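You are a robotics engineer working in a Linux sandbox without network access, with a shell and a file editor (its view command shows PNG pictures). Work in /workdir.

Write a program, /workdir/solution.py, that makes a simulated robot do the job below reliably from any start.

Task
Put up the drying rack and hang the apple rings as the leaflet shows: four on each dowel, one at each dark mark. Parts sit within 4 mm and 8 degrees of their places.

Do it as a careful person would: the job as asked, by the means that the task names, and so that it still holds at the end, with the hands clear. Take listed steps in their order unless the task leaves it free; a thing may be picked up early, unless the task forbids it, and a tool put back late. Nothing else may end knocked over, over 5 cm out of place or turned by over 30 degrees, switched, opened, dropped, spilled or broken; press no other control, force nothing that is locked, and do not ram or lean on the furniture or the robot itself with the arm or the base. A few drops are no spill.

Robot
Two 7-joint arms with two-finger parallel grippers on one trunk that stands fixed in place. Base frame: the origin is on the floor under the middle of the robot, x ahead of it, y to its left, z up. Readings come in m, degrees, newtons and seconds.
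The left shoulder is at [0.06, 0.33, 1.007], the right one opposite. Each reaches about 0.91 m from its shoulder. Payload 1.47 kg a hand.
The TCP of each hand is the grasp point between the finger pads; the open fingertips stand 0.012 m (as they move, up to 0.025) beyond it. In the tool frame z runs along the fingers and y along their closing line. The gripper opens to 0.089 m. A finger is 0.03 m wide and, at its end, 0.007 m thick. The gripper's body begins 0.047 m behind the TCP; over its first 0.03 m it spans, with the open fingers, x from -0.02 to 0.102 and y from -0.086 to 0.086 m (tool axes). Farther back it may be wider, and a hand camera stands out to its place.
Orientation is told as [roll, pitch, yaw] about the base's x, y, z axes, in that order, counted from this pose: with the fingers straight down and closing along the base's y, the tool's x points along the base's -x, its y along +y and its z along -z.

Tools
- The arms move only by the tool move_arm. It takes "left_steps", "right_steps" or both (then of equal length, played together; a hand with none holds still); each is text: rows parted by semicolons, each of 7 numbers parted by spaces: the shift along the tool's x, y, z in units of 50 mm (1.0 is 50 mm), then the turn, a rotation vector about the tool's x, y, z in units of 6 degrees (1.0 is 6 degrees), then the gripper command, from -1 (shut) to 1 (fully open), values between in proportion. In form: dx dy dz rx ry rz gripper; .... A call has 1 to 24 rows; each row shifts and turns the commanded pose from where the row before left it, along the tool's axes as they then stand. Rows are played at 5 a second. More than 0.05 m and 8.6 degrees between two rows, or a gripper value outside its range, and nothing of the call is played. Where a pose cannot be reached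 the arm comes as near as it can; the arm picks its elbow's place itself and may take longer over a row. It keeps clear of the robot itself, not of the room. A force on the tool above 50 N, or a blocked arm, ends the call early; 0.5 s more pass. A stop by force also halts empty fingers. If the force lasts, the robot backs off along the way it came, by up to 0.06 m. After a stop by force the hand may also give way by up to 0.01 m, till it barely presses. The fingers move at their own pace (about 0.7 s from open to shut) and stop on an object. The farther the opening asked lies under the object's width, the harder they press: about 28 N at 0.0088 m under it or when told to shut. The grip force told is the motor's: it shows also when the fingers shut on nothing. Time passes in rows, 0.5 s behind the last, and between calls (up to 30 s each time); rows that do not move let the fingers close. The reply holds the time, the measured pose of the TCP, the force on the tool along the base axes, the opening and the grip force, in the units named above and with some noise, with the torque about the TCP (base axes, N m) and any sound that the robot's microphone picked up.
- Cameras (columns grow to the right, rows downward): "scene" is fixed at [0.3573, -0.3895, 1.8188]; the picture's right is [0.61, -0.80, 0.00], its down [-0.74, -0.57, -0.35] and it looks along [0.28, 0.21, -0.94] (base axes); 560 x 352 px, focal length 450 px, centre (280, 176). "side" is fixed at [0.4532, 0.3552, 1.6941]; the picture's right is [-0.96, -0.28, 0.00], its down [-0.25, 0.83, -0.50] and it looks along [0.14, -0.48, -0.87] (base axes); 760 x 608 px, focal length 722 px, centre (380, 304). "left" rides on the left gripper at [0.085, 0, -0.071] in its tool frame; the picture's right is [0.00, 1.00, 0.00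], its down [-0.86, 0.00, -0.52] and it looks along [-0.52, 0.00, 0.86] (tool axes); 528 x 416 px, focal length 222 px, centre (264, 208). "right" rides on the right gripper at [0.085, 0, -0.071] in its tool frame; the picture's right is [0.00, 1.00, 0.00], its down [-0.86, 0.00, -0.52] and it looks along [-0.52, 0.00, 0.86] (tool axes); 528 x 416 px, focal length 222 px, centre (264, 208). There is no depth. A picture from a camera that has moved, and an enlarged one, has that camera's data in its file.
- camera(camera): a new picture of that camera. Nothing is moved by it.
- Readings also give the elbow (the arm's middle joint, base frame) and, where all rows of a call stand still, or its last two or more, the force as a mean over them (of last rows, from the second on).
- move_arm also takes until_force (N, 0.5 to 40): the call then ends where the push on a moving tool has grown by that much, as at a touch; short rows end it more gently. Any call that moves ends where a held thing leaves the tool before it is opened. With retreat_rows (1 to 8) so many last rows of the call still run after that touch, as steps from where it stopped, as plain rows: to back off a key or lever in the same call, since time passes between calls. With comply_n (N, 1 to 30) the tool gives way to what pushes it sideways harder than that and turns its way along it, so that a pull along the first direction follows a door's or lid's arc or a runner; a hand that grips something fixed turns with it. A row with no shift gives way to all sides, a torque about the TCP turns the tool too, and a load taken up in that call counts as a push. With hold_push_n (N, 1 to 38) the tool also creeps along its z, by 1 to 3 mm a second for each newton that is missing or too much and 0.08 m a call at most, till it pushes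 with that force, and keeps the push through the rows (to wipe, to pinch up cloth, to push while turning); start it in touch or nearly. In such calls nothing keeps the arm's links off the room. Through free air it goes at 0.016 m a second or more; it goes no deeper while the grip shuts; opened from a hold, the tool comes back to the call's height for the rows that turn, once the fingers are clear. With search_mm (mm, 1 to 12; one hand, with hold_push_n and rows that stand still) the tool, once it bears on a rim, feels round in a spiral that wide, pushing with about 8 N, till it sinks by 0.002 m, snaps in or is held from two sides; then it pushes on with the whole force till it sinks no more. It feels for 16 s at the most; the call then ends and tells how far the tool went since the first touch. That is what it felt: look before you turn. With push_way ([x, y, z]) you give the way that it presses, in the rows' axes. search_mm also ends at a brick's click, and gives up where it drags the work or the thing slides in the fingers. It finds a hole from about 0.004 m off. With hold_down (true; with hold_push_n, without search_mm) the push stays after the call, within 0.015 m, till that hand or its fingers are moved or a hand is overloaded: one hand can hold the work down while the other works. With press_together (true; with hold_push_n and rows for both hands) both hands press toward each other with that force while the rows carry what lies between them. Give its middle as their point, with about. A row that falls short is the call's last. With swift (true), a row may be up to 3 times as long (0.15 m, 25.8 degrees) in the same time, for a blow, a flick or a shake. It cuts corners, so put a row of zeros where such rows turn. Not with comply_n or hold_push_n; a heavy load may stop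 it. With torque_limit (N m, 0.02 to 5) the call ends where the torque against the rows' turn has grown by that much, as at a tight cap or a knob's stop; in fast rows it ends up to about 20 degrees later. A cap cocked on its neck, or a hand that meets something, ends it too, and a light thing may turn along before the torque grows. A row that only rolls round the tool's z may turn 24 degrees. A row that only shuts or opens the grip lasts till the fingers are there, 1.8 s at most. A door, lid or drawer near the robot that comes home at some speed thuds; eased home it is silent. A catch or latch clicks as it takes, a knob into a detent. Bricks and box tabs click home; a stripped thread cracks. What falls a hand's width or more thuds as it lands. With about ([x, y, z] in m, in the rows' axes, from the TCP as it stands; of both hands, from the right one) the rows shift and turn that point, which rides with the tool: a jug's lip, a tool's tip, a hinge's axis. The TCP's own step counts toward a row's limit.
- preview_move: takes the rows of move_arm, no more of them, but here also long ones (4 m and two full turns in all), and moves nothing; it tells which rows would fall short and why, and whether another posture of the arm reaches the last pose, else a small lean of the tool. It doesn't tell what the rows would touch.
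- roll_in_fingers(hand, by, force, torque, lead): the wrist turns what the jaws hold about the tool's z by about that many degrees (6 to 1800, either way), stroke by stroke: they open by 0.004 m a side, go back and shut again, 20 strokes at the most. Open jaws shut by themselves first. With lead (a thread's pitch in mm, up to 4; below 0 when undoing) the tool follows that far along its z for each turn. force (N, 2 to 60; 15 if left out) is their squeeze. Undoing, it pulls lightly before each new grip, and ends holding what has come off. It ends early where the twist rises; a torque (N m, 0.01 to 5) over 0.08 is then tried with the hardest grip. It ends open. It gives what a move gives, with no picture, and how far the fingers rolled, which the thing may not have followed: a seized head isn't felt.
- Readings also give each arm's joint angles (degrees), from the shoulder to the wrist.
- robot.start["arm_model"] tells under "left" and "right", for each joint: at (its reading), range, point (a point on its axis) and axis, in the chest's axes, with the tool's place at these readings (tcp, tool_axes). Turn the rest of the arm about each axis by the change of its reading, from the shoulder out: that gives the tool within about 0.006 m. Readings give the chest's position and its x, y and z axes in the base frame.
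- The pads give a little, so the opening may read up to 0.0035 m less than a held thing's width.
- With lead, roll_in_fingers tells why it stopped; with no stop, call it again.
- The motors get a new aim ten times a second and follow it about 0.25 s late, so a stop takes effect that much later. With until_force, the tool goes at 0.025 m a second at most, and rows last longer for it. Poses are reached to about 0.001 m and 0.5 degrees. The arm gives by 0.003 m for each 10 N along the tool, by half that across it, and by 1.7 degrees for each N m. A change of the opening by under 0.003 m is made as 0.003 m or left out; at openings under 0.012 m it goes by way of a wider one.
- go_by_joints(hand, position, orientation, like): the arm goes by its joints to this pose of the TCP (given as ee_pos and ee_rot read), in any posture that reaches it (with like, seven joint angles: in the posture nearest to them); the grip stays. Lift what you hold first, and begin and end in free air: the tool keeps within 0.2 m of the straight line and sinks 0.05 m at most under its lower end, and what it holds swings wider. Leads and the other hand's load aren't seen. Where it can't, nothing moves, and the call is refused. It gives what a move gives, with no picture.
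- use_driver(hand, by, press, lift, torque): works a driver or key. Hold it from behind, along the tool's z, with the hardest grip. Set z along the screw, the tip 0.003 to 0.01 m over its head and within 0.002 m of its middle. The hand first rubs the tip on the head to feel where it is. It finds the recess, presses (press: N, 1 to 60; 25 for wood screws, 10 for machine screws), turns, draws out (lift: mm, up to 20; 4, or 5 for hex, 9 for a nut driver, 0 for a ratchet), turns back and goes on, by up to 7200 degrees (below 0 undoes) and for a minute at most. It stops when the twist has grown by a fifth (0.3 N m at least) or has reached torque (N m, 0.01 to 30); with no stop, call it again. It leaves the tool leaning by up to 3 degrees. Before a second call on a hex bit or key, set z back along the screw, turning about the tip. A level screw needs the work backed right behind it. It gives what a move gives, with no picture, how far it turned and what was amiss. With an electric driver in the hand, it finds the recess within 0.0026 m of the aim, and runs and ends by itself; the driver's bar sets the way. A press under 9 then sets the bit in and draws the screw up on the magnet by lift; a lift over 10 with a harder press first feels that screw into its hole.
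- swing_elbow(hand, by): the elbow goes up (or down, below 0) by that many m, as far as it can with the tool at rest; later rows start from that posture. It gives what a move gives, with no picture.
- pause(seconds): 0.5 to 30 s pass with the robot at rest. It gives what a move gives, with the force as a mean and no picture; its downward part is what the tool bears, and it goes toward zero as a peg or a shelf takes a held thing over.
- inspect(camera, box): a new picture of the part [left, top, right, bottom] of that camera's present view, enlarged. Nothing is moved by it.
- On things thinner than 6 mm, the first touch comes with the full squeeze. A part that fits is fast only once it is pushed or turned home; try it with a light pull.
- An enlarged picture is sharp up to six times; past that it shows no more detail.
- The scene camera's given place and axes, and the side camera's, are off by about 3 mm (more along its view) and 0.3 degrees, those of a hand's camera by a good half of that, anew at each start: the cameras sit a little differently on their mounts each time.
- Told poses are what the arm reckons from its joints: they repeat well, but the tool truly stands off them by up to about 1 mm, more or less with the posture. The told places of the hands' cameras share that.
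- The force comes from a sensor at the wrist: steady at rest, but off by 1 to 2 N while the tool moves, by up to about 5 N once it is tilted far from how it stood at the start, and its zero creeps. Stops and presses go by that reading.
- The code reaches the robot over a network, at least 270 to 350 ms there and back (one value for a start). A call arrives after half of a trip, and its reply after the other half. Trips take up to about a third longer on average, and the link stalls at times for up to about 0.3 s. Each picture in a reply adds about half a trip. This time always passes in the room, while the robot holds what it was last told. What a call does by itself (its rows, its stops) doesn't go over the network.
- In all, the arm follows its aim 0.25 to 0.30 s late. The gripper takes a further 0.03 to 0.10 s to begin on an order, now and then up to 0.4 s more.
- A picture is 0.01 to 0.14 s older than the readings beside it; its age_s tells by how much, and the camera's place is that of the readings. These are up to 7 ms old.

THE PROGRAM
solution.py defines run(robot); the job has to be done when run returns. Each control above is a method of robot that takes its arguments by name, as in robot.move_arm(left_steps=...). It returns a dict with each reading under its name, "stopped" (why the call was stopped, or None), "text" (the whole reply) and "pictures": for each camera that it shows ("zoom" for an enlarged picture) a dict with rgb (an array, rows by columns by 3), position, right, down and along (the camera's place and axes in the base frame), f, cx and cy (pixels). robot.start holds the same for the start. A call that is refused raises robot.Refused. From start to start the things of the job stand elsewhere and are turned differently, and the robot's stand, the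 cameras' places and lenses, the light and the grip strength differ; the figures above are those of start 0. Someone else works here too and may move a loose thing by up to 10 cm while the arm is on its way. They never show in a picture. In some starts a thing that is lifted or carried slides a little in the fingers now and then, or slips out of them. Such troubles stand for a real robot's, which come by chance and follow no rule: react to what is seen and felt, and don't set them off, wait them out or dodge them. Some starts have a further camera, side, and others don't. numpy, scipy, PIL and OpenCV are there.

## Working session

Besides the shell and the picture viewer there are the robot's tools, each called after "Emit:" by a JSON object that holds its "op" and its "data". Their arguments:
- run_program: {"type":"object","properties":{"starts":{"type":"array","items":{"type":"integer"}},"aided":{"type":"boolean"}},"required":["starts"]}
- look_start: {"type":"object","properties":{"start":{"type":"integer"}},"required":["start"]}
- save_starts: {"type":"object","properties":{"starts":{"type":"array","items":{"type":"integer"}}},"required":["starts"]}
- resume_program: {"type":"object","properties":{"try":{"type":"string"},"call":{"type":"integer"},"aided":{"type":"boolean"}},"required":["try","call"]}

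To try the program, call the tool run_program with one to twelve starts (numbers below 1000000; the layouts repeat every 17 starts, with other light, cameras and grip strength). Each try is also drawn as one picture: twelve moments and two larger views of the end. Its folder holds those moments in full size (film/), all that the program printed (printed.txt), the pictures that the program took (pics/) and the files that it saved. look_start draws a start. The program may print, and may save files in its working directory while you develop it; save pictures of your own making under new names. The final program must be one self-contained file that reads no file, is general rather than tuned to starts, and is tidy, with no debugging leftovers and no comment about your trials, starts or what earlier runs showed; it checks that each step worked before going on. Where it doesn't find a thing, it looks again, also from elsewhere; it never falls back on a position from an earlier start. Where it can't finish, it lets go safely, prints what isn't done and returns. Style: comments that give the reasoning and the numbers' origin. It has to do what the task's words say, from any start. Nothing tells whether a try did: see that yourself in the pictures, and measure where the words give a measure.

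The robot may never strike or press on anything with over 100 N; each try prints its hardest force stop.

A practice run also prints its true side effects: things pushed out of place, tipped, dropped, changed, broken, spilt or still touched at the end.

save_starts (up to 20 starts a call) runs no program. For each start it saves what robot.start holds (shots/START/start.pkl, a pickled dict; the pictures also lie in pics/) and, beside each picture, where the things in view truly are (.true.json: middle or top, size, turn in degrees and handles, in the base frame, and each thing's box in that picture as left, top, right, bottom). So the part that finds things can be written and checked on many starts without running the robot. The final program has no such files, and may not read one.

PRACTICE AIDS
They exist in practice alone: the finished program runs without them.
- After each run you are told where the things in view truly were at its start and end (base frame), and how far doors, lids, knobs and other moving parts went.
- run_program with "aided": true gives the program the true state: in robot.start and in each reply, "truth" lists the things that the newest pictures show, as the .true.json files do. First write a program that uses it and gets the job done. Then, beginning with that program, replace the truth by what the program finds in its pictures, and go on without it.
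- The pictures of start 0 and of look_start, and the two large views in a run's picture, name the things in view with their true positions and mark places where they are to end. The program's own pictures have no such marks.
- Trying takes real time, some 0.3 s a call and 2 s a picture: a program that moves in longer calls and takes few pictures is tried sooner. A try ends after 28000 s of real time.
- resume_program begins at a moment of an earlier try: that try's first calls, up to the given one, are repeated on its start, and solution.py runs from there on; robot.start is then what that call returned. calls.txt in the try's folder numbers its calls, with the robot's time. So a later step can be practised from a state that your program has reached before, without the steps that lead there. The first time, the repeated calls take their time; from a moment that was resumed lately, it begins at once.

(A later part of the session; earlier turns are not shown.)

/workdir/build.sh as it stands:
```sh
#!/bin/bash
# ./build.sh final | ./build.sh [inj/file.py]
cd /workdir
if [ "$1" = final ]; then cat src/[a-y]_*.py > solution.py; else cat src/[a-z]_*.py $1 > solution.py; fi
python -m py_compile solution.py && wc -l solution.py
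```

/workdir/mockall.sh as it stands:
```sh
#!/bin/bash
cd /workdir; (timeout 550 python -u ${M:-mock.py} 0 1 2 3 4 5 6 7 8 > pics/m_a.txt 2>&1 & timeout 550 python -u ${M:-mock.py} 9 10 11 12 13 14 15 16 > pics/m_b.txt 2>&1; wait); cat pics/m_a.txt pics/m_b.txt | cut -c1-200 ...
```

```bash
cd /workdir && sed -n 300,560p src/f_hand.py
```

```text
        outward = (pose.p - self.arm.points[1]) * [1, 1, 0]
        lean = np.clip(norm(outward) - 0.74, 0, 0.06 + more)
        top = pose.shifted(rise * Z - lean * unit(outward))
        return [pose, pose.shifted(min(rise, 0.02) * Z), top] if lean else [pose, top]

    def low_ways(self, goal):
        """Stops of free ways to the goal on straight lines: direct, else level and round what
        stands between, else as little higher as need be. They never bend toward the table's edge,
        and a load that has to go up does so as far from that edge as it can."""
        here = self.pose
        needed = min(0.008, self.room([here, goal])[0].min() - 0.001)
        aside = unit(np.cross(Z, goal.p - here.p + 1e-6 * X))
        rise = (goal.p[2] - here.p[2]) * Z
        ways = []
        if self.load and rise[2] > 0.008 and here.p[0] < min(0.65, goal.p[0] - 0.05):
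            bends = [here.toward(goal.shifted(-rise), share).shifted(by * aside)
                     for share, by in itertools.product(np.arange(0.2, 0.9, 0.1), np.arange(-0.06, 0.061, 0.02))]
            ways += [[here, bend, bend.shifted(rise), goal] for bend in sorted(bends, key=lambda b: -min(b.p[0], 0.65))
                     if bend.p[0] > here.p[0] + 0.01]
        ways.append([here, goal])
        for height in max(here.p[2], goal.p[2]) + np.array([0, 0.015, 0.04, 0.07, 0.1, 0.15]):
            up, over = (p.shifted((height - p.p[2]) * Z) for p in (here, goal))
            bends = [up.toward(over, share).shifted(sign * by * aside)
                     for by, sign, share in itertools.product((0.025, 0.05, 0.09), (1, -1), (0.5, 0.15, 0.85))]
            ways.append([here, up, over, goal])
            ways += [[here, up, bend, over, goal] for bend in bends if bend.p[0] >= min(here.p[0], goal.p[0])]
        return (way for way in ways if self.is_free(path_through(way, 0.012, 5), needed))

    def swing_is_free(self, start, end):
        """Whether the arm can go by its joints, which all turn evenly, from one posture to another."""
        joints = np.linspace(start, end, 3 + int(np.abs(end - start).max() / 3))
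        rooms, heights = self.room([self.arm.forward(q)[0] for q in joints])
        return (rooms.min() >= min(0.018, rooms[0] - 0.002, rooms[-1] - 0.002)
                and heights.min() > max(0.008, min(heights[0], heights[-1], self.CRUISE - TABLE) - 0.012)
                and min(self.arm_room(q) for q in joints) > min(self.girth, self.arm_room(start) - 0.002))

    def hops(self, track):
        """The few places on a track between which the arm can go by its joints."""
        while len(track) > 1:
            start = track[0][1]
            far = next((i for i in range(len(track) - 1, 1, -1)
                        if np.abs(track[i][1] - start).max() < 50 and self.swing_is_free(start, track[i][1])), 1)
            track = track[far:]
            yield track[0]

    def high_way(self, goal, then):
        """A free way up, across by the joints and down: the stops up, the joints, the stops down."""
        here = self.pose
        needed = min(0.012, self.room([here, goal])[0].min() - 0.001)
        for more in (0, 0.03, 0.06, 0.1, 0.15):
            up, down = self.way_up(here, more), self.way_up(goal, more)[::-1]
            track = self.follow(up, self.joints, steered=False)
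            if track and self.is_free(path_through(up, 0.015, 5) + path_through(down, 0.015, 5), needed):
                for _, end in self.postures(*down, *then):
                    if self.swing_is_free(track[-1][1], end):
                        return up, end, down
        return None

    def choose(self, options, gap, load=None):
        """The best of some options, or None. Each millimetre of room up to 12 makes up for a cost
        of 1, a posture near the arm's limits adds up to 5, and so does each like try before."""
        best, least = None, np.inf
        for option in sorted(options, key=lambda o: o.cost):
            if option.cost - 12 >= least:
                break
            stops = option.stops
            rooms, heights = self.room([stops[0], *path_through(stops, 0.02, 10)], gap, option.part, load)
            alike = sum(stops[-1].is_near(pose, 0.015, 7) for pose in self.tried)
            cost = option.cost - 1000 * min(rooms.min(), 0.012) + 5 * alike
            if cost < least and rooms.min() > 0.0015 and heights.min() > 0.0004 and self.postures(*stops):
                onward = option.onward()
                for twist, _ in self.postures(*stops, *onward)[:1] if onward is not None else ():
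                    if cost + max(0, twist - 130) / 8 < least:
                        best, least = option, cost + max(0, twist - 130) / 8
        return best

    # -- moving

    @property
    def home(self):
        return self.viewpoint(-0.17, 0.32)

    def viewpoint(self, ahead, aside, height=0.28):
        """A pose for looking down on the table, from the middle of the work; the elbow keeps off a wall."""
        x, y, _ = self.world.middle + [ahead, self.side * aside, 0]
        return Pose([x, np.clip(y, -0.42, 0.42), TABLE + height], leaning(0, 35))

    def play(self, rows, **options):
        grip = 2 * self.asked / self.WIDEST - 1
        text = '; '.join(' '.join(f'{v:.5f}' for v in (*row, grip)) for row in rows)
        return self.note(self.robot.move_arm(**{f'{self.name}_steps': text}, **options))

    def open(self, gap):
        """Set the opening, and wait for the fingers (0.7 s for the whole way, 5 rows a second)."""
        rows = 2 + int(abs(self.gap - gap) / 0.02)
        self.asked = gap
        return self.play([np.zeros(6)] * rows)

    def move(self, *stops, pace=0.04, guard=None):
        """Go straight from stop to stop, `pace` per row at most, starting and ending each gently.
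        With a guard (N), returns False where the tool met that force on the way."""
        rows, last = [], self.pose
        for start, stop in zip((last, *stops), stops):
            distance, turned = start.gap_to(stop)
            if stop is not stops[-1] and distance < 0.001 and turned < 0.5:
                continue
            count = int(np.ceil(max(distance / pace, turned / min(8, 250 * pace), 0.1) * (1 if guard else np.pi / 2)))
            for i in range(1, count + 1):
                pose = start.toward(stop, i / count if guard else (1 - np.cos(np.pi * i / count)) / 2)
                rows.append((np.r_[last.local(pose.p) / 0.05, turn_of(last.R.T @ pose.R) / 6], stop))
                last = pose
        for i in range(0, len(rows), 24):
            reply = self.play([r[0] for r in rows[i:i + 24]], **({'until_force': guard} if guard else {}))
            if guard and 'as much as was asked' in (reply['stopped'] or ''):
                return False
            self.check(reply)
        self.check_reached(stops[-1], 0.015)
        return True

    def check_reached(self, goal, within):
        if norm(self.pose.p - goal.p) > within:
            raise Trouble(f'the {self.name} arm fell short')

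    def check(self, reply):
        if 'left the tool' in (reply['stopped'] or '') or any(h.load and h.gap < 0.004 for h in (self, self.other)):
            raise Trouble('a hand lost what it held')
        if reply['stopped']:
            raise Trouble(f'the {self.name} arm was stopped: {reply["stopped"]}')

    def settle(self, goal, within=0.0005):
        """Joint friction leaves the tool up to 2 mm off; nudge it until the readings agree."""
        for _ in range(4):
            if not self.pose.is_near(goal, within, 600 * within):
                self.move(goal, pace=0.01)
        self.check_reached(goal, 0.003)

    def feel_down(self):
        """Let the arm feel round in a spiral for the hole under what it holds."""
        self.play([np.zeros(6)] * 2, hold_push_n=10, search_mm=4, push_way=(-Z @ self.pose.R).tolist())

    def approach(self, options, gap, pace=0.04):
        """Go to the first stop of the best option to which there is a way; returns that, or None."""
        options = list(options)
        for _ in range(6):
            choice = self.choose(options, gap)
            if not choice:
                break
            if self.go(choice.stops[0], [*choice.stops[1:], *choice.onward()], pace):
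                self.tried.append(choice.stops[-1])
                return choice
            options = [o for o in options if not o.stops[0].is_near(choice.stops[0], 0.03, 14)]
        return None

    def travel(self, goal, then=(), pace=0.04):
        if not self.go(goal, then, pace):
            raise Trouble(f'the {self.name} hand has no free way')

    def go(self, goal, then=(), pace=0.04):
        """Go to a pose through free air, in a posture from which the poses `then` can be reached;
        False if there is no such way.

        A load is carried low, so that it would not fall far. The empty hand makes long ways over
        the top and by the joints, which puts the elbow up again: on straight lines the posture
        creeps toward the joints' ends.
        """
        direct = self.load or self.pose.is_near(goal, 0.13, 25)
        return ((direct and self.go_low(goal, then, pace)) or self.go_high(goal, then)
                or (not direct and self.go_low(goal, then, pace))
                or (not self.load and bool(self.postures(goal, *then)) and self.go_high(self.home, ())
                    and (self.go_high(goal, then) or self.go_low(goal, then, pace))))

    def go_low(self, goal, then, pace):
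        for way in itertools.islice(self.low_ways(goal), 4):
            track = self.follow(way, self.joints, steered=False)
            if track and self.arm.is_tame([q for _, q in track]) and self.follow([goal, *then], track[-1][1]):
                self.move(*way[1:], pace=pace)
                return True
            # Left to itself the controller would throw the elbow out: set the posture on the way.
            track = self.follow(way, self.joints)
            if track and self.follow([goal, *then], track[-1][1]):
                return all(self.swing(*hop) for hop in self.hops(track))
        return False

    def go_high(self, goal, then):
        way = self.high_way(goal, then) if len(self.load) < 2 else None        # hung rings must stay level
        if not way:
            return False
        up, joints, (over, *down) = way
        if self.pose.gap_to(up[-1])[0] > 0.003:
            self.move(*up[1:], pace=0.03)
        if not self.swing(over, joints):
            return False
        if over.gap_to(goal)[0] > 0.001:
            self.move(*down, pace=0.03)
        return True

    def swing(self, pose, joints, splits=2):
        told = Rotation.from_matrix(pose.R @ np.diag([-1.0, 1.0, -1.0])).as_euler('xyz', degrees=True)
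        try:
            reply = self.robot.go_by_joints(hand=self.name, position=pose.p.tolist(), orientation=told.tolist(),
                                            like=joints.tolist())
        except self.robot.Refused:
            # A long swing that is refused may be granted in halves.
            half = (self.joints + joints) / 2
            return splits > 0 and self.swing(self.arm.forward(half)[0], half, splits - 1) and self.swing(pose, joints, splits - 1)
        self.check(self.note(reply))
        return True

    def raise_elbow(self):
        """From a low posture the elbow would swing out sideways, where a wall may be."""
        if abs(self.read('elbow')[1]) > 0.43:
            self.note(self.robot.swing_elbow(hand=self.name, by=0.2))

    def make_way(self):
        """Leave the middle of the table to the other hand."""
        if not self.load and (self.side * (self.pose.p - self.world.middle)[1] < 0.2 or self.pose.p[2] < 0.97):
            self.travel(self.home)

    def back_off(self):
        """Leave wherever the empty hand is by the clearest way: up, back along the fingers, or between."""
        here = self.pose
        ways = [here.shifted(0.05 * unit(a * Z - b * here.R[:, 2])) for a, b in ((1, 0), (1, 1), (0, 1))]
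        ways = [way for way in ways if self.follow([here, way], self.joints, steered=False)] or ways
        way = max(ways, key=lambda w: np.minimum(self.room(path_through([here, w], 0.005, 5))[0], 0.005).sum())
        self.move(way, pace=0.01, guard=6)

    def grasp(self, part, width=None):
        """Close on a part; False if the fingers did not stop at its width."""
        width, self.came_with = width or part.width, self.asked
        asked = width - RING_GIVE if type(part) is Ring else 0
        for _ in range(3):
            if not self.open(asked)['stopped']:
                break
            self.open(width + 0.006)            # a touch that flickered has halted the fingers
        if not self.holds_something():
            self.play([np.zeros(6)] * 2)        # the gripper is at times 0.4 s late
        if self.holds_something() and width - 0.004 < self.gap < width + 0.002:
            self.carry(part)
            return True
        return False

    def still_holds(self):
        """Close again, since a stop halts the fingers, and feel whether the load is between them."""
        gap = self.gap
        self.open(self.asked)
        return self.holds_something() and self.gap > gap - 0.003

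    def release(self, gap):
        self.unload()
        self.open(gap)
        if self.gap < gap - 0.003:
            self.play([np.zeros(6)] * 3)

    def let_go(self):
        """The last resort: lower the load until it touches something, and leave it there."""
        self.move(self.pose.shifted((TABLE - self.pose.p[2]) * Z), pace=0.005, guard=3)
        self.release(self.came_with)
        self.back_off()
```

```bash
cd /workdir && sed -n 1,380p src/g_job.py
```

```text
# ---------------------------------------------------------------- the job

def up_and_near(along, roll):
    """The direction square to a level axis, rolled from straight up toward the robot."""
    near = unit(np.cross(along, Z))
    near *= -np.sign(near[0])
    return np.cos(np.radians(roll)) * unit(Z - along * along[2]) + np.sin(np.radians(roll)) * near


def from_above(grip, side=Z):
    """The stops down to a grip; the last 22 mm may come from one side."""
    near = grip.shifted(0.022 * side)
    return [near.shifted(0.038 * Z), near, grip]


class Job:
    GRIP_DEEP = 0.028               # length of dowel between the pads while it is threaded
    GRIP_SHORT = 0.0115             # ... and when centred: it stands 14 mm out of the post
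    PAD_CORNER = np.array([0.015, 0, fingertip(Dowel.width)])       # the one that reaches farthest along it
    LEAN, ROLL = 20, 70             # of the hand that holds a dowel, see end_grip
    RAISED = SLOT_DEEP - DOWEL_R + RING_R + 0.007       # above its bed, ring and fingers pass the posts by 7 mm
    # Places to look from (ahead, aside, height), round by round as long as something is missing.
    VIEWPOINTS = (((-0.06, 0.22, 0.28), (-0.19, 0.06, 0.28), (-0.22, 0.32, 0.28)),
                  ((-0.04, 0.36, 0.24), (-0.06, 0.08, 0.24), (-0.24, 0.16, 0.22)),
                  ((-0.14, 0.38, 0.2), (-0.14, 0.2, 0.2), (-0.12, -0.08, 0.3)))

    def __init__(self, robot):
        self.robot, self.world = robot, World()
        readings = dict(robot.start)
        self.left, self.right = self.hands = [Hand(robot, self.world, n, readings) for n in ('left', 'right')]
        self.left.other, self.right.other = self.right, self.left
        self.trued = set()          # the rows that have been set right
        self.checked = False        # whether the last look at the whole rack found all in place
        self.setbacks = 0           # troubles since a step last worked

    @property
    def row(self):
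        """The row whose turn it is."""
        return next((row for row in ROWS if row not in self.trued), None)

    def hand_on(self, side):
        return self.left if side > 0 else self.right

    def attempt(self, action, *arguments, times=1):
        """Whether an action went through without a trouble."""
        for _ in range(times):
            try:
                action(*arguments)
                return True
            except Exception as trouble:        # whatever it was, the hands must not be left in the work
                print(trouble)
        return False

    def do(self):
        if self.attempt(self.look_around, times=3):
            for _ in range(70):     # without troubles the job has 19 steps
                self.setbacks = 0 if self.attempt(self.step) else self.setbacks + 1
                if self.checked or self.setbacks > 6:
                    break
                if self.setbacks:
                    self.attempt(self.recover, times=2)
        self.finish()

    def step(self):
        """Do the next thing in the leaflet's order."""
        world = self.world
        if not world.base:
            raise Trouble('the base is not to be seen')
        for side, row in itertools.product(SIDES, ROWS):
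            if not world.post_in(row, side):
                return self.set_post(row, side)
        if self.row:
            return self.work_on_row(self.row, self.hand_on(-self.row))
        self.look_over_rack()

    def work_on_row(self, row, holder):
        world, threader = self.world, holder.other
        for hand in self.hands:
            if type(hand.held) is Dowel and (hand is threader or self.grip_depth(hand) < 0.7 * self.GRIP_DEEP):
                return self.lay(hand, row)      # from its forks it can be taken properly
        dowel = holder.held or world.dowel_in(row)
        rings = world.rings_on(dowel, threader.side) if dowel else []
        wanted = len(rings) < len(MARKS) and (threader.load or world.loose(Ring))
        if not holder.load:
            if not dowel:
                return self.take_dowel(holder, row)
            return self.lift_dowel(holder, row) if wanted else self.true_row(holder, row)
        if not threader.load:
            self.hold_level(holder, row)
            for ring, mark in zip(rings, MARKS):
                place = dowel.hanging(threader.side * mark).p
                if norm(ring.pose.p - place) > 0.008:       # it slipped on the way in
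                    self.move_hung_ring(threader, dowel, ring, place)
                    return self.look_at_hung_ring(threader, ring)
        if not wanted:
            return self.lay(holder, row)
        if threader.load or self.take_ring(threader, MARKS[len(rings)]):
            self.thread(threader, row, MARKS[len(rings)])

    # -- looking round, and starting afresh after a trouble

    def look_around(self):
        for hand in self.hands:
            hand.raise_elbow()
        for hand in self.hands:
            for aside in (0.3, 0.25, 0.35):
                hand.travel(hand.viewpoint(-0.1, aside))
                if hand.calibrate():
                    break
        pictures = [hand.look() for hand in self.hands]
        self.world.search(pictures, [Base])
        self.survey(pictures)

    def survey(self, pictures):
        """Let the free hands look over the table until everything is accounted for."""
        world, free = self.world, [hand for hand in self.hands if not hand.load]
        for viewpoints in self.VIEWPOINTS:
            for hand in free:
                hand.other.make_way()
                pictures += [hand.look() for place in viewpoints if hand.go(hand.viewpoint(*place))]
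            world.drop_moved(pictures)
            world.search(pictures)
            if world.base and free and not world.is_complete():
                world.search_rack(self.overlook(free[-1]))
                world.search(pictures, fallen=True)
            if world.is_complete():
                break

    def recover(self):
        """Find out what the hands really hold and where everything is now."""
        world = self.world
        for hand in sorted(self.hands, key=lambda h: type(h.held) is Dowel):
            part = hand.held
            if part and not hand.still_holds():
                world.forget(*hand.load)
                hand.release(hand.came_with)
                hand.back_off()
            elif part and part in world.placed():
                hand.release(hand.gap + 0.012)
                hand.back_off()
            elif type(part) is Post and part.pose.p[2] < TABLE + 0.1:
                hand.move(hand.pose.shifted(0.02 * Z), pace=0.01)       # if it slid, it may reach into a socket
            elif not part and hand.pose.p[2] < Hand.CRUISE + 0.03:
                hand.open(min(max(hand.gap + 0.01, hand.asked), Hand.WIDEST))
                hand.back_off()
        self.survey([hand.look() for hand in self.hands])
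        self.trued = {row for row in self.trued if world.is_full(row)}
        for hand in self.hands:
            if type(hand.held) is Dowel:
                hand.carry(hand.held)
            elif hand.held and (self.setbacks in (2, 4) or not self.grip_is_known(hand)):
                self.set_down(hand)                         # this grip leads nowhere

    def finish(self):
        """Put down what is still held, take the hands away and tell what is not done."""
        for hand in sorted(self.hands, key=lambda h: type(h.held) is Dowel):
            if type(hand.held) is Dowel:
                self.attempt(self.lay, hand, self.row)
            elif hand.held:
                self.attempt(self.set_down, hand)
            if hand.held:
                self.attempt(hand.let_go)
        for hand in self.hands:
            self.attempt(hand.make_way)
        faults = list(self.world.faults()) or ['the rings are not checked to be in their places'] * (not self.checked)
        if faults:
            print('not done:', '; '.join(faults))

    def find_base_again(self, picture, slide=0, needed=0.6):
        if not self.world.measure_base([picture], [0.003, 0.003, 0, 0, 0, 0.5], slide, needed):
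            raise Trouble('the base is not where it was')

    # -- taking and putting down

    def pick(self, hand, parts, grips, width=None, opening=None):
        """Take one of some parts of a kind by the best of its `grips(part)`; False if none will do."""
        if not parts:
            return False
        hand.other.make_way()
        hand.open(opening or parts[0].opening)
        choice = hand.approach([option for part in parts for option in grips(part)], hand.asked)
        if not choice:
            return False
        part = choice.part
        self.look_closely(hand, part)
        # That choice was made from afar. Make it anew, keeping the hand's turn if that can be.
        choice = hand.approach([o._replace(cost=o.cost + hand.pose.gap_to(o.stops[0])[1]) for o in grips(part)], hand.asked)
        if not choice:
            return self.pick(hand, [p for p in parts if p is not part], grips, width, opening)
        _, near, grip = choice.stops
        hand.move(near)
        hand.settle(near, 0.001)
        if not hand.move(grip, guard=3.5) and hand.pose.gap_to(grip)[0] > 0.003:
            raise Trouble('the hand met something on its way down')
        if type(part) is not Ring:
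            hand.settle(grip, 0.0008)
        # The pads draw the part to their middle, and square a post.
        closing = hand.pose.R[:, 1]
        if type(part) is Post:
            part.pose = part.pose.squared(closing)
        if type(part) is not Dowel:
            part.pose = part.pose.shifted(closing * (closing @ (hand.pose.p - grip.p)))
        if not hand.grasp(part, width):
            raise Trouble('the fingers missed')
        hand.move(hand.pose.shifted({Post: 0.012, Ring: 0.02, Dowel: 0.025}[type(part)] * Z), pace=0.01)
        return True

    def look_closely(self, hand, part):
        """Measure a loose part from just above. One picture tells its height and tilt poorly: the ground gives those."""
        world, pictures = self.world, [hand.look_at(part)]
        play = [0.003] * 3 + list(np.minimum(part.play[3:], 0.5 + 5 * part.pose.R[2] ** 2))
        nudged = [part.pose.shifted([x, y, 0]) for x, y in itertools.product(np.arange(-0.01, 0.011, 0.005), repeat=2)]
        guesses = part.twins() if type(part) is Post and part.upright else [part.pose]
        if not (world.seek(part, pictures, guesses, play) or world.seek(part, pictures, nudged, play, needed=0.7)):
            world.doubt(part)
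            raise Trouble('a part is not where it was')
        world.ground(part)

    def fetch(self, hand, parts, grips, width=None, opening=None):
        """Take one of some parts that lie awkwardly and put it down for a hand, in as good a stance as
        can be. `grips(part)` gives costs and the stops to a grip. False if none can be taken."""
        def onward(taker, rank, part, grip):
            held = grip.inverse() * part.pose
            choice = taker.choose(self.spots(part, held, hand.side, part.stances(held)[rank]), taker.asked, {part: held})
            return choice and [grip.shifted(0.06 * Z), *choice.stops]

        def options(taker, rank, part):
            return [Option(cost, stops, part, partial(onward, taker, rank, part, stops[-1])) for cost, stops in grips(part)]
        for rank, taker in itertools.product(range(3), (hand, hand.other)):
            if not taker.load and self.pick(taker, parts, partial(options, taker, rank), width, opening):
                self.set_down(taker, hand.side)
                return True
        return False

    def near(self, hand, kind):
        """The loose parts of a kind on a hand's side or in the middle."""
        return [p for p in self.world.loose(kind) if hand.side * (p.pose.p - self.world.middle)[1] > -BASE_HALF[1]]

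    def give_up(self, hand, kind):
        """What cannot be taken though it is near may have been a false find."""
        self.world.doubt(*self.near(hand, kind))
        raise Trouble(f'no {kind.__name__.lower()} can be taken')

    def spots(self, part, held, side, stances):
        """Ways to put a held part down on a clear and even spot beside the rack."""
        world = self.world
        for x, y in itertools.product(np.arange(-0.16, 0.05, 0.025), np.arange(0.18, 0.35, 0.025)) if stances else ():
            spot = (world.middle + [x, side * y, 0]) * [1, 1, 0] + (TABLE + 0.003) * Z
            size = np.abs(stances[0]) @ part.half
            outline = Block(Pose(spot), size * [1, 1, 0.01], part.disc).skin(0.01)
            on_mat = np.min([np.ones(len(outline)), *(np.abs(m.pose.local(outline)[:, :2]).max(1) - MAT_HALF[0]
                                                      for m in world.all(Mat))], 0)
            clear = min([0.06, *(b.distance(outline).min() for b in world.others(part) + world.rest)])
            if (on_mat.min() > 0.006 or on_mat.max() < -0.006) and clear > 0.015:
                # To stand it up, the arm needs a lying post's fork away from it if near, else toward it.
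                for R in (R for R in stances if R[0, 2] * (spot[0] - 0.65) < 0.001):
                    tool = Pose(spot + (size[2] + 2 * MAT_HALF[2] * (on_mat[0] < 0)) * Z, R) * held.inverse()
                    yield Option(20 * norm(spot - part.pose.p) - 200 * clear - 3 * tool.R[0, 0], [tool.shifted(0.025 * Z), tool])

    @staticmethod
    def grip_is_known(hand):
        return hand.measure_grip([hand.look_at(hand.held)], [0.001, 0.001, 0.001, 2, 2, 2])

    def set_down(self, hand, side=None):
        part = hand.held
        if not self.grip_is_known(hand):
            hand.regrip(part.pose.shifted(-0.015 * Z))      # it may have slid down so far
        for stances in part.stances(hand.load[part]):
            choice = hand.approach(self.spots(part, hand.load[part], side or hand.side, stances), hand.came_with, pace=0.02)
            if choice:
                hand.move(choice.stops[-1].shifted(-0.02 * Z), pace=0.003, guard=2.5)
                hand.release(hand.came_with)
                self.world.ground(part)
                return hand.back_off()
        raise Trouble('there is no room to put a part down')

    # -- posts

    def seated_tool(self, grip, seat):
        """The tool's pose when the post that it holds so is in its seat, with the hand on the near side."""
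        tools = [seat * Pose(np.zeros(3), turn(Z, a)) * grip.inverse() for a in (0, 180)]
        return max(tools, key=lambda tool: tool.R[:, 2] @ seat.R[:, 0])

    def set_post(self, row, side):
        world, hand = self.world, self.hand_on(side)
        seat = world.base.seat(row, side)

        def grips(post):
            """Pads on the two slotted faces, 13 mm under the top; tilted, the arm reaches the far sockets."""
            heading = heading_of(pointing(post.pose.R[:, 0], X))
            aside = side * world.base.pose.local(post.pose.p)[1]
            for tilt in (35, 42, 28, 21, 50) if post.upright else ():
                grip = placing([-0.003, 0, 0.012], leaning(heading, tilt), post.pose.at((POST_HALF[2] - 0.013) * Z))
                tool = self.seated_tool(grip.inverse() * post.pose, seat)
                for twist, _ in hand.postures(*from_above(grip), tool.shifted(0.03 * Z), tool)[:1]:
                    # The inner post first: it would stand in the way of the outer one.
                    cost = abs(tilt - 35) / 5 + max(0, twist - 70) / 10 + 100 * (aside < 0) + 50 * abs(aside)
                    yield Option(cost, from_above(grip), post, lambda tool=tool: [tool.shifted(0.03 * Z), tool])

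        def any_grips(post):
            """Also for a fallen one: somewhere along it, the pads' corner at or past its axis. At the
            first five tilts the camera clears the table both while the post lies and when it stands."""
            for roll, tilt, under, past in itertools.product(
                    (0, 90, 180, 270), (70, 77, -40, -50, 35, 55, 90, 110, 130, -70, -90, -110, -130),
                    (0.03, 0.018, 0.045, 0.06, 0.072), (0.006, 0)):
                R = post.pose.R @ leaning(roll, tilt)
                across = post.pose.R @ turn(Z, roll) @ X * np.sign(tilt)
                grip = placing([0.015 * np.sign(R[:, 0] @ across), 0, fingertip(post.width)], R,
                               post.pose.at((POST_HALF[2] - under) * Z) + past * across)
                if R[2, 2] < -0.5 and (-60 < tilt < 80 or not post.upright):
                    yield 100 * abs(under - 0.03) + 4 * (not past) - 3 * R[0, 0], from_above(grip)
        if hand.other.load:
            return self.set_down(hand.other)
        if not hand.load:
            # A fallen post comes first: it may lie where the next one is to go.
            fallen = [post for post in self.near(hand, Post) if not post.upright]
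            for post in fallen:
                self.look_from_both_sides(hand, post)
            if self.fetch(hand, fallen, any_grips):
                return
        if hand.load or self.pick(hand, world.loose(Post), grips):
            self.insert(hand, row, side)
        elif not self.fetch(hand, [post for post in world.loose(Post) if post.upright], any_grips):
            self.give_up(hand, Post)

    def look_from_both_sides(self, hand, post):
        """See how a fallen post lies. In line with it, its fork cannot be told from its foot."""
        world, pictures, across = self.world, [], unit(np.cross(post.pose.R[:, 2], Z))
        hand.other.make_way()
        for side in SIDES:
            for aside in side * np.outer((0.14, 0.09, 0.04, -0.01, -0.06), across):
                R = leaning(0, hand.DOWNWARD - np.degrees(np.arctan2(aside[0], 0.25)))
                goal = placing(hand.mount.p, R, post.pose.p + aside + 0.25 * Z)
                if hand.postures(goal, hand.home) and hand.go(goal, then=[hand.home]):
                    pictures.append(hand.look_at(post))
                    break
        if len(pictures) < 2:
            return
        # It may lean on something with one end, and be rolled too.
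        guesses = [Pose(twin.p + 0.006 * Z * (tilt != 0), turn(across, tilt) @ twin.R @ turn(Z, roll))
                   for twin in post.twins() for roll in (0, 30, 60) for tilt in (0, -14, 14)]
        if not world.seek(post, pictures, guesses, [0.005] * 3 + [8, 8, 15], 0.008, 0.5):
            world.doubt(post)
            raise Trouble('a fallen post is not where it seemed')

        def evidence(twin):
            _, support, count = fit(Slot(twin), pictures, [0.0003, 0.0003, 0.001, 0, 0, 0], 0.002, world.others(post))
            return count * (support - 0.3)      # by chance, a third of the points find an edge
        post.pose = max(post.twins(), key=evidence)

    def insert(self, hand, row, side):
        world, post = self.world, hand.held

        def tool(height, short=0):
            return self.seated_tool(hand.load[post], world.base.seat(row, side) * Pose([-short, 0, height]))
        # Held 25 mm short, the post leaves its socket open to view: one picture shows both, so that
        # the camera's errors drop out. The socket leaves it only 0.5 mm a side.
        hand.travel(tool(SOCKET_DEEP + 0.01, 0.025), then=[tool(0)], pace=0.02)
        socket = world.base.seat(row, side).at([[0.04, s * 0.03, SOCKET_DEEP - POST_HALF[2]] for s in SIDES])
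        picture = hand.look(np.vstack([post.block().skin(0.05), socket]))
        if not hand.measure_grip([picture], [0.002, 0.0003, 0.001, 0.2, 2, 0.2]):
            raise Trouble('the post sits badly in the fingers')
        self.find_base_again(picture)
        hand.move(tool(SOCKET_DEEP + 0.004), pace=0.01)
        hand.settle(tool(SOCKET_DEEP + 0.004))
        hand.move(tool(-0.008), pace=0.003, guard=8)
        if not world.post_in(row, side):
            hand.feel_down()
        if not world.post_in(row, side):
            hand.move(tool(SOCKET_DEEP + 0.01), pace=0.01)
            raise Trouble('the post does not go in')
        hand.release(post.opening)
        post.pose = world.base.seat(row, side)
        hand.move(hand.pose.shifted(0.06 * Z), pace=0.02)
        if not world.measure(post, [hand.look_at(post)], post.play_in_rack, needed=0.5):
            world.forget(post)
            raise Trouble('the post is not in its socket')

    # -- dowels
```

```bash
cd /workdir && sed -n 380,770p src/g_job.py
```

```text
    def end_grip(self, dowel_pose, side, deep, roll, sunk=0.002):
        """The tool's pose with the last `deep` of the dowel's end on that side between the pads.

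        The hand leans away from the rings, to leave room for the other one and for the posts.
        Rolled toward the robot, its pads lie above and below the dowel: they then bear the rings'
        lever by pressure, while friction alone lets the dowel sag at about 0.07 N m (four rings).
        """
        inward = pointing(dowel_pose.R[:, 1], -side * Y)
        out = up_and_near(inward, roll)
        R = frame(np.sin(np.radians(self.LEAN)) * inward - np.cos(np.radians(self.LEAN)) * out, inward)
        corner = dowel_pose.p + (deep - DOWEL_HALF) * inward - sunk * out
        return placing(self.PAD_CORNER, R, corner)

    def holding_at(self, holder, grip, row, height, before=0, roll=ROLL):
        """The pose of a hand that holds a dowel so, at a height over its forks, with the pads just
        outside the post. The dowel is then still 16 mm too far toward that hand."""
        along = pointing(grip.R[:, 1], X)
        bed = self.world.base.bed(row)
        inward = -holder.side * bed.R[:, 1]
        return placing(grip.p + along * (along @ (self.PAD_CORNER - grip.p)),
                       frame(inward, up_and_near(inward, roll)) @ frame(along, -Z).T,
                       bed.at([-before, holder.side * (DOWEL_HALF - self.GRIP_SHORT), height]))

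    def take_dowel(self, holder, row):
        """A fallen dowel may leave room only for a short grip, or only at its other end."""
        def grips(hand, deep, dowel):
            for roll, sunk in itertools.product((0, 10, 20, 30, -10, -20), (0.002, 0.0005, -0.002)):
                grip = self.end_grip(dowel.pose, hand.side, deep, roll, sunk)
                # The farther one first, so that none is carried over the other.
                yield Option(abs(roll - 10) / 10 + 1500 * (0.002 - sunk) - 300 * dowel.pose.p[0], from_above(grip), dowel,
                             partial(self.dowel_way, hand, grip.inverse() * dowel.pose, row))
        if holder.other.load:
            return self.set_down(holder.other)
        for hand, deep in itertools.product((holder, holder.other), (self.GRIP_DEEP, self.GRIP_SHORT)):
            if self.pick(hand, self.world.loose(Dowel), partial(grips, hand, deep)):
                stops = self.dowel_way(hand, hand.load[hand.held], row)
                for i in range(3):
                    hand.go(stops[i], then=stops[i + 1:], pace=0.02)
                self.hold_level(hand, row)
                self.measure_dowel(hand)
                if Ring in self.world.missing():        # if it had fallen, they may have stayed on it
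                    self.world.search_rack(self.overlook(hand.other))
                    hand.carry(hand.held)
                return
        self.give_up(holder, Dowel)

    def dowel_way(self, holder, grip, row):
        """Low to the rack, up in front of the near posts, over them to its own, and down. At first
        its end stands well out beside the base, where it could be taken again after a fall."""
        out = 0.025 * holder.side * self.world.base.pose.R[:, 1]
        return [*(self.holding_at(holder, grip, -1, height, before, roll=20).shifted(out)
                  for height, before in ((-0.035, 0.1), (-0.03, 0.03), (0.025, 0.03))),
                *(self.holding_at(holder, grip, row, height) for height in (self.RAISED, 0))]

    def grip_depth(self, holder):
        return DOWEL_HALF - abs(holder.held.pose.local(holder.pose.at(self.PAD_CORNER))[1])

    def hold_level(self, holder, row):
        """Bring the held dowel to where it is threaded: level, over its forks."""
        dowel = holder.held
        station, laid = (self.holding_at(holder, holder.load[dowel], row, height) for height in (self.RAISED, 0))
        ends = [[0, s * DOWEL_HALF, 0] for s in SIDES]
        off = norm(dowel.pose.at(ends) - (station * holder.load[dowel]).at(ends)).max()
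        if off > 0.02:
            holder.travel(station, then=[laid], pace=0.02)
        elif off > 0.0015:
            holder.move(station, pace=0.004)

    def measure_dowel(self, holder, *pictures):
        """See how the dowel sits in the fingers. The holder's camera lies in the plane in which it
        can swing, so once rings hide the marks, a picture from elsewhere is needed too."""
        dowel, pads = holder.held, holder.pose.at(self.PAD_CORNER)
        swung = [dowel.pose.turned(turn(holder.pose.R[:, 1], a), pads) for a in (-4, -2, 2, 4) if pictures]
        lengthwise = 0.003 * (len(holder.load) == 1)        # only the marks tell that
        if not holder.measure_grip([holder.look_at(dowel), *pictures], [0.003, lengthwise, 0.003, 1.5, 0, 1.5], 0.006, swung):
            raise Trouble('the dowel sits badly in the fingers')

    def sight_tip(self, holder, picture):
        """Find the dowel's free tip through a ring's hole, and swing the dowel's pose to match."""
        dowel, pads = holder.held, holder.pose.at(self.PAD_CORNER)
        out = pointing(dowel.pose.R[:, 1], -holder.side * Y)
        tip = Tip(Pose(dowel.pose.p + DOWEL_HALF * out, frame(out, Z)))
        starts = [tip.pose * Pose([x, y, 0]) for x, y in itertools.product(np.arange(-0.004, 0.0041, 0.002), repeat=2)]
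        pose, support, _ = best_fit(tip, [picture], [0.004, 0.004, 0, 0, 0, 0], 0.002, (), starts)
        if support > 0.55:
            swing = np.cross(unit(tip.pose.p - pads), unit(pose.p - pads))
            holder.regrip(dowel.pose.turned(turn_by(np.degrees(swing)), pads))
        return support > 0.55

    def lay(self, holder, row):
        world, dowel = self.world, holder.held

        def tool(height):
            return self.holding_at(holder, holder.load[dowel], row, height)
        self.hold_level(holder, row)
        self.measure_dowel(holder, self.overlook(holder.other))
        holder.move(tool(0.013), pace=0.008)
        holder.settle(tool(0.013))
        holder.move(tool(0.0005), pace=0.002, guard=3)
        if not world.dowel_in(row):
            holder.move(tool(self.RAISED), pace=0.008)
            raise Trouble('the dowel does not go into the forks')
        holder.release(dowel.opening)
        holder.move(holder.pose.shifted(0.04 * holder.side * world.base.pose.R[:, 1]), pace=0.015)

    def shift_of(self, row):
        return self.world.base.bed(row).local(self.world.dowel_in(row).pose.p)[1]

    def grip_in_forks(self, hand, row, deep):
        """Come in from the side and take a dowel's end where it stands out of its post."""
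        dowel = self.world.dowel_in(row)
        # 1 mm high, so that the closing fingers lift the dowel rather than press on the post.
        grip = self.end_grip(dowel.pose, hand.side, deep, self.ROLL, 0.004).shifted(0.001 * Z)
        aside = grip.shifted((deep + 0.014) * hand.side * self.world.base.pose.R[:, 1])
        hand.open(dowel.opening)
        hand.travel(aside, then=[grip])
        hand.settle(aside)
        if not hand.move(grip, pace=0.004, guard=3) and hand.pose.gap_to(grip)[0] > 0.003:
            raise Trouble('the hand met something on its way to the dowel')
        hand.settle(grip)
        if not hand.grasp(dowel):
            raise Trouble('the fingers missed the dowel')
        return grip

    def shift_dowel(self, holder, row, goal):
        """Carry a dowel along in its forks by its very end. Slid instead, it would drag the loose posts askew."""
        along, shift = self.world.base.pose.R[:, 1], self.shift_of(row)
        hand = holder if min(holder.side * shift, holder.side * goal) > -0.004 else holder.other
        grip = self.grip_in_forks(hand, row, self.GRIP_SHORT + min(0, hand.side * shift, hand.side * goal * (hand is holder)))
        there = grip.shifted(((goal if hand is holder else 0) - shift) * along)
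        hand.move(grip.shifted(0.002 * Z), there.shifted(0.002 * Z), pace=0.004)
        hand.settle(there.shifted(0.002 * Z))
        hand.move(there.shifted(-0.0005 * Z), pace=0.002, guard=3)
        hand.release(Dowel.opening)
        hand.move(hand.pose.shifted(0.03 * hand.side * along), pace=0.015)

    def lift_dowel(self, holder, row):
        """Take a dowel out of its forks again, to thread the rings that it lacks."""
        if holder.other.load:
            return self.set_down(holder.other)
        self.inspect_row(holder.other, row)
        goal = holder.side * (self.GRIP_DEEP - self.GRIP_SHORT)
        if abs(self.shift_of(row) - goal) > 0.002:
            return self.shift_dowel(holder, row, goal)
        self.grip_in_forks(holder, row, self.GRIP_DEEP)
        holder.move(holder.pose.shifted(self.RAISED * Z), pace=0.006)

    # -- rings

    def ring_grip(self, ring, up, heading, tilt, sunk):
        """Across the ring, with the pads' lowest corner `sunk` under its middle plane; at a steep
        tilt that corner is just past its centre."""
        axes = frame(up, X + 0.01 * Y) @ turn(Z, heading)
        corner = ring.pose.p + axes @ [0.0015 - 0.014 * max(0, 1 - tilt / 45), 0, -sunk]
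        return placing([-0.015, 0, fingertip(ring.width)], axes @ leaning(0, tilt), corner)

    def take_ring(self, hand, mark):
        """False if a ring first had to be put where it can be taken."""
        world = self.world

        def farness(ring):
            return 100 * norm(ring.pose.p - self.turning_place(hand))

        def onward(ring, grip):
            held = grip.inverse() * ring.pose
            stops = self.threading(hand, ring, held, mark)
            return stops and [self.ring_level(hand, held), *stops]

        def grips(ring):
            """The steep tilt lets the dowel pass the camera later on. A ring on its rim leaves
            both faces free, and room for an even steeper one."""
            up = pointing(ring.pose.R[:, 2], Z)
            faces, tilts = ([up], (57, 52, 46)) if up[2] > 0.3 else ([up, -up], (57, 65, 72))
            for face, heading, tilt, sunk in itertools.product(faces, range(-75, 76, 15), tilts, (0.003, 0.001)):
                grip = self.ring_grip(ring, face, heading, tilt, sunk)
                cost = farness(ring) + abs(heading + 15 * hand.side) / 20 + abs(57 - tilt) / 3 + 4 * (sunk < 0.003)
                yield Option(cost, from_above(grip), ring, partial(onward, ring, grip))

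        def any_grips(ring):
            for face, heading, tilt in itertools.product((1, -1), range(-180, 180, 15), (0, 20, 35, 50)):
                grip = self.ring_grip(ring, face * ring.pose.R[:, 2], heading, tilt, 0.003)
                if grip.R[2, 2] < -0.5:
                    yield farness(ring) - 2 * grip.R[0, 0], from_above(grip)

        def wall_grips(ring):
            """In a tight spot: the corner of one pad in the hole, the other pad outside the rim."""
            for face, heading, tilt, side in itertools.product((1, -1), range(-180, 180, 15), (45, 37, 53), SIDES):
                axes = frame(face * ring.pose.R[:, 2], X + 0.01 * Y) @ turn(Z, heading)
                # Unless it is tilted by 45 degrees, the corner does not lie under the middle of its chord.
                corner = [-WALL_DIP / np.tan(np.radians(2 * tilt)), side * (RING_R - WALL_WIDTH / 2), RING_HALF - WALL_DIP]
                grip = placing([-0.015, 0, fingertip(WALL_WIDTH)], axes @ leaning(0, tilt), ring.pose.p + axes @ corner)
                if grip.R[2, 2] < -0.4 and axes[2, 2] > -0.3:
                    yield farness(ring) - 2 * grip.R[0, 0] + abs(tilt - 45) / 4, from_above(grip, axes[:, 2])
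        if not self.pick(hand, world.loose(Ring), grips):
            if not (self.fetch(hand, self.near(hand, Ring), any_grips)
                    or self.fetch(hand, self.near(hand, Ring), wall_grips, WALL_WIDTH, WALL_OPENING)
                    or self.fetch(hand, world.loose(Ring), any_grips)):
                self.give_up(hand, Ring)
            return False
        held = hand.load[hand.held]
        hand.go(self.ring_level(hand, held), then=self.threading(hand, hand.held, held, mark) or (), pace=0.025)
        return True

    def turning_place(self, hand):
        """Where a ring is turned upright: beside the rack, low, and far from the table's edge."""
        return self.world.base.pose.at([0, hand.side * 0.21, 0.045])

    def ring_level(self, hand, held):
        heading = heading_of(self.world.base.pose.R[:, 0]) - 15 * hand.side
        R = turn(Z, heading) @ frame(pointing(held.R[:, 2], X), Z).T
        return placing(held.p, R, self.turning_place(hand) - 0.018 * Z)

    def threading(self, hand, ring, held, mark):
        """The stops by which a ring, held so, is slid over the free tip to a mark (counted toward
        that tip), or None. At the second stop the camera sees the tip through the ring's hole."""
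        dowel = hand.other.held
        out = pointing(dowel.pose.R[:, 1], hand.side * Y)
        axis = pointing(held.R[:, 2], X)
        options = []
        for roll, skew in itertools.product((0, 15, 30, 45), (0, 4, 8, 12)):
            # Tipping the ring a little takes the camera off the dowel's line; it swings back by its weight.
            R = turn(unit(np.cross(out, Z)), skew) @ frame(out, up_and_near(out, roll)) @ frame(axis, -Z).T
            # The top of the hole is where it will hang.
            at_mark = placing(held.p, R, dowel.pose.p + (mark + HOLE_R * np.sin(np.radians(skew))) * out)
            sighting = placing(held.p + 0.025 * unit(held.p - hand.mount.p), R, dowel.pose.p + DOWEL_HALF * out)
            options.append(Option(abs(roll - 15) / 15 + skew / 2, [
                placing(held.p, R, self.turning_place(hand)), sighting, at_mark.shifted((DOWEL_HALF + 0.02 - mark) * out),
                at_mark, at_mark.shifted(-(HANG - 0.003) * Z), at_mark * Pose(-0.07 * Z)], ring))
        choice = hand.choose(options, ring.opening, load={})
        return choice and choice.stops

    def thread(self, hand, row, mark):
        holder, ring = hand.other, hand.held

        def plan():
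            stops = self.threading(hand, ring, hand.load[ring], mark)
            if not stops:
                raise Trouble('the ring cannot be brought to the dowel')
            return stops

        def sight():
            stops = plan()
            if hand.pose.gap_to(stops[1])[1] > 30:
                hand.go(stops[0], then=stops[1:], pace=0.025)
            hand.travel(stops[1], then=stops[2:], pace=0.02)
            picture = hand.look_at(ring)
            if not hand.measure_grip([picture], [0.002, 0.002, 0.00015, 5, 5, 0]):
                raise Trouble('the ring sits badly in the fingers')
            return self.sight_tip(holder, picture)
        if not sight():
            self.measure_dowel(holder, self.overlook(hand))
            self.hold_level(holder, row)
            sight()
        before_tip, at_mark, lowered, away = plan()[2:]
        hand.settle(before_tip, 0.001)
        hand.move(at_mark, pace=0.018)
        hand.settle(at_mark, 0.0007)
        hand.move(lowered, pace=0.004)
        hand.release(ring.opening)
        ring.pose = holder.held.hanging(hand.side * mark)
        holder.carry(ring)
        hand.move(away, pace=0.02)
        self.look_at_hung_ring(hand, ring)

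    def look_at_hung_ring(self, hand, ring):
        holder, dowel = hand.other, hand.other.held
        picture = hand.look_at(ring, dowel)
        if not self.measure_hung_ring(dowel, ring, picture):
            holder.unload(ring)
            raise Trouble('the ring does not hang where it should')
        holder.carry(ring)
        self.measure_dowel(holder, picture)

    def measure_hung_ring(self, dowel, ring, picture):
        """False, and the ring is forgotten, if it does not hang near its place."""
        station = dowel.station_of(ring.pose.p)
        guesses = [dowel.hanging(station + by, askew) for by in (0, -0.005, 0.005) for askew in (0, -10, 10, -20, 20)]
        if not self.world.seek(ring, [picture], guesses, ring.play_in_rack, 0.005):
            self.world.forget(ring)
            return False
        ring.pose = Pose(dowel.hanging(dowel.station_of(ring.pose.p)).p, ring.pose.R)
        return True

    def move_hung_ring(self, hand, dowel, ring, place):
        """Nip a hung ring's top between its faces, which squares it, and carry it along to a place."""
        along = pointing(dowel.pose.R[:, 1], Y)
        under = dowel.pose.p + dowel.station_of(ring.pose.p) * along
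        shift = along * ((place - under) @ along)

        def grips():
            for tilt in (30, 40, 20, 50):
                # The fingertips stay 6 mm from the dowel.
                grip = placing([0, 0, fingertip(2 * RING_HALF) + DOWEL_R + 0.006], leaning(heading_of(along) - 90, tilt), under)
                yield Option(abs(tilt - 30) / 10, [grip * Pose(-0.05 * Z), grip, grip.shifted(shift)], ring)
        hand.other.make_way()
        hand.open(0.026)
        choice = hand.approach(grips(), hand.asked)
        if not choice:
            raise Trouble('a hung ring cannot be reached')
        above, grip, goal = choice.stops
        hand.settle(above, 0.001)
        # As seen from afar or by the other hand, both places are up to 3 mm off for this one.
        self.world.measure(ring, [hand.look_at(ring)], [0.002, 0.002, 0.003, 5, 2, 0], needed=0.5)
        grip, goal = (pose.shifted(along * (along @ (ring.pose.p - under))) for pose in (grip, goal))
        if not hand.move(grip, guard=3):
            raise Trouble('the hand met something on its way to the hung ring')
        hand.other.unload(ring)
        if not hand.grasp(ring, 2 * RING_HALF):
            raise Trouble('the fingers missed the hung ring')
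        hand.move(grip.shifted(0.002 * Z), goal.shifted(0.002 * Z), pace=0.004)
        hand.settle(goal.shifted(0.0005 * Z))
        hand.release(0.02)
        ring.pose = dowel.hanging(dowel.station_of(place))
        hand.move(hand.pose * Pose(-0.05 * Z), pace=0.015)

    # -- truing and checking

    def overlook(self, hand):
        """A picture of the rack from above. The camera looks a little backward, past its fingers."""
        base = self.world.base.pose
        if abs(base.local(hand.other.pose.p)[1]) < 0.1:
            hand.other.make_way()
        for near, aside in ((0.02, 0.02), (0.04, 0.05), (0.07, 0.1)):
            R = leaning(heading_of(base.R[:, 0]), hand.DOWNWARD - 8)
            goal = placing(hand.mount.p, R, base.at([-near, hand.side * aside, 0.31]))
            if hand.pose.is_near(goal, 0.005, 2) or (hand.postures(goal) and hand.go(goal)):
                picture = hand.look(Block(base, BASE_HALF + [0, 0.02, 0.09]).skin(0.1))
                self.find_base_again(picture, 0.1, Base.shown)      # parts and shadows hide much of its outline
                return picture
        raise Trouble('the rack cannot be looked at')

    def inspect_row(self, viewer, row):
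        world, picture = self.world, self.overlook(viewer)
        dowel = world.dowel_in(row)
        rings = world.rings_on(dowel)
        guesses = [world.base.bed(row) * Pose((self.shift_of(row) + by) * Y) for by in (0, -0.006, 0.006)]
        if not world.seek(dowel, [picture], guesses, dowel.play_in_rack, 0.006, dowel.shown_in_rack):
            world.forget(dowel, *rings)
            raise Trouble('the dowel is not in the forks')
        for ring in rings:
            if not self.measure_hung_ring(dowel, ring, picture):
                raise Trouble('a ring is not where it was hung')

    def rings_off(self, row, share):
        """The rings that are off by more than a share of the 4 mm and 8 degrees allowed, with their
        places. Where the dowel is not quite centred, they go between the mark and where it should be."""
        bed, half_shift, found = self.world.base.bed(row), self.shift_of(row) / 2, []
        for ring, mark in zip(self.world.rings_on(self.world.dowel_in(row), -row), MARKS):
            place = bed.at([0, -row * mark + half_shift, -HANG])
            turned = angle_between(pointing(ring.pose.R[:, 2], Y), bed.R[:, 1])
            if norm(ring.pose.p - place) + abs(half_shift) > share * 0.004 or turned > share * 8:
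                found.append((ring, place))
        return found

    def true_row(self, holder, row):
        """Centre the dowel, and set right each ring that is off by half of what is allowed."""
        for _ in range(4):
            self.inspect_row(holder.other, row)
            if abs(self.shift_of(row)) > 0.0015:
                self.shift_dowel(holder, row, 0)
            elif self.rings_off(row, 0.5):
                for ring, place in self.rings_off(row, 0.5):
                    self.move_hung_ring(self.hand_on((place - self.world.middle)[1]), self.world.dowel_in(row), ring, place)
            else:
                break
        self.trued.add(row)

    def look_over_rack(self):
        """The last check, with the hands off the work."""
        world = self.world
        if not world.is_complete():
            self.survey([])         # with both hands free, all of the table can be seen
        self.left.make_way()
        for row in ROWS:
            if world.dowel_in(row):
                self.inspect_row(self.right, row)
            lacking = not world.dowel_in(row) or (world.loose(Ring) and not world.is_full(row))
            if lacking or abs(self.shift_of(row)) > 0.0025 or self.rings_off(row, 0.7):
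                self.trued.discard(row)
        self.checked = self.trued == set(ROWS)


def run(robot):
    Job(robot).do()
```

```bash
cd /workdir && ./build.sh && NOISE=1 ./mockall.sh
```

```text
2381 solution.py
0 cpu 44 sim 644 calls 305 swingfail 0 rise [] noway 1 MOCK 0 elb [381, 446] fetch 0 highx 737 735 ok
1 cpu 36 sim 788 calls 365 swingfail 1 rise [] noway 0 MOCK 0 elb [442, 389] fetch 0 highx 735 530 ok
2 cpu 34 sim 863 calls 404 swingfail 0 rise [] noway 0 MOCK 0 elb [374, 366] fetch 0 highx 730 728 ok
3 cpu 46 sim 698 calls 330 swingfail 0 rise [] noway 0 MOCK 0 elb [375, 494] fetch 0 highx 727 751 675 ok
4 cpu 33 sim 694 calls 319 swingfail 0 rise [] noway 0 MOCK 0 elb [377, 371] fetch 0 highx 731 738 ok
5 cpu 41 sim 704 calls 321 swingfail 0 rise [] noway 0 MOCK 0 elb [439, 389] fetch 0 highx 745 643 752 676 ok
6 cpu 40 sim 725 calls 342 swingfail 0 rise [] noway 0 MOCK 0 elb [347, 448] fetch 0 highx 727 744 668 ok
7 cpu 38 sim 586 calls 274 swingfail 0 rise [] noway 0 MOCK 0 elb [353, 479] fetch 0 highx 732 739 ok
8 cpu 34 sim 648 calls 300 swingfail 0 rise [] noway 0 MOCK 0 elb [388, 412] fetch 0 highx 721 735 ok
9 cpu 31 sim 658 calls 306 swingfail 0 rise [] noway 0 MOCK 0 elb [396, 421] fetch 0 highx 724 731 ok
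10 cpu 42 sim 783 calls 370 swingfail 0 rise [] noway 0 MOCK 0 elb [383, 487] fetch 0 highx 745 670 724 ok
11 cpu 37 sim 844 calls 400 swingfail 0 rise [] noway 0 MOCK 0 elb [376, 407] fetch 0 highx 741 665 754 679 ok
12 cpu 45 sim 745 calls 345 swingfail 0 rise [] noway 0 MOCK 0 elb [380, 443] fetch 0 highx 754 679 658 ok
13 cpu 32 sim 689 calls 319 swingfail 0 rise [] noway 0 MOCK 0 elb [346, 418] fetch 0 highx 723 733 ok
14 cpu 33 sim 690 calls 319 swingfail 0 rise [] noway 0 MOCK 0 elb [399, 370] fetch 0 highx 756 646 758 656 ok
15 cpu 52 sim 750 calls 348 swingfail 0 rise [] noway 0 MOCK 0 elb [346, 458] fetch 0 highx 722 752 677 ok
16 cpu 39 sim 593 calls 276 swingfail 0 rise [] noway 0 MOCK 0 elb [360, 476] fetch 0 highx 729 729 ok
```

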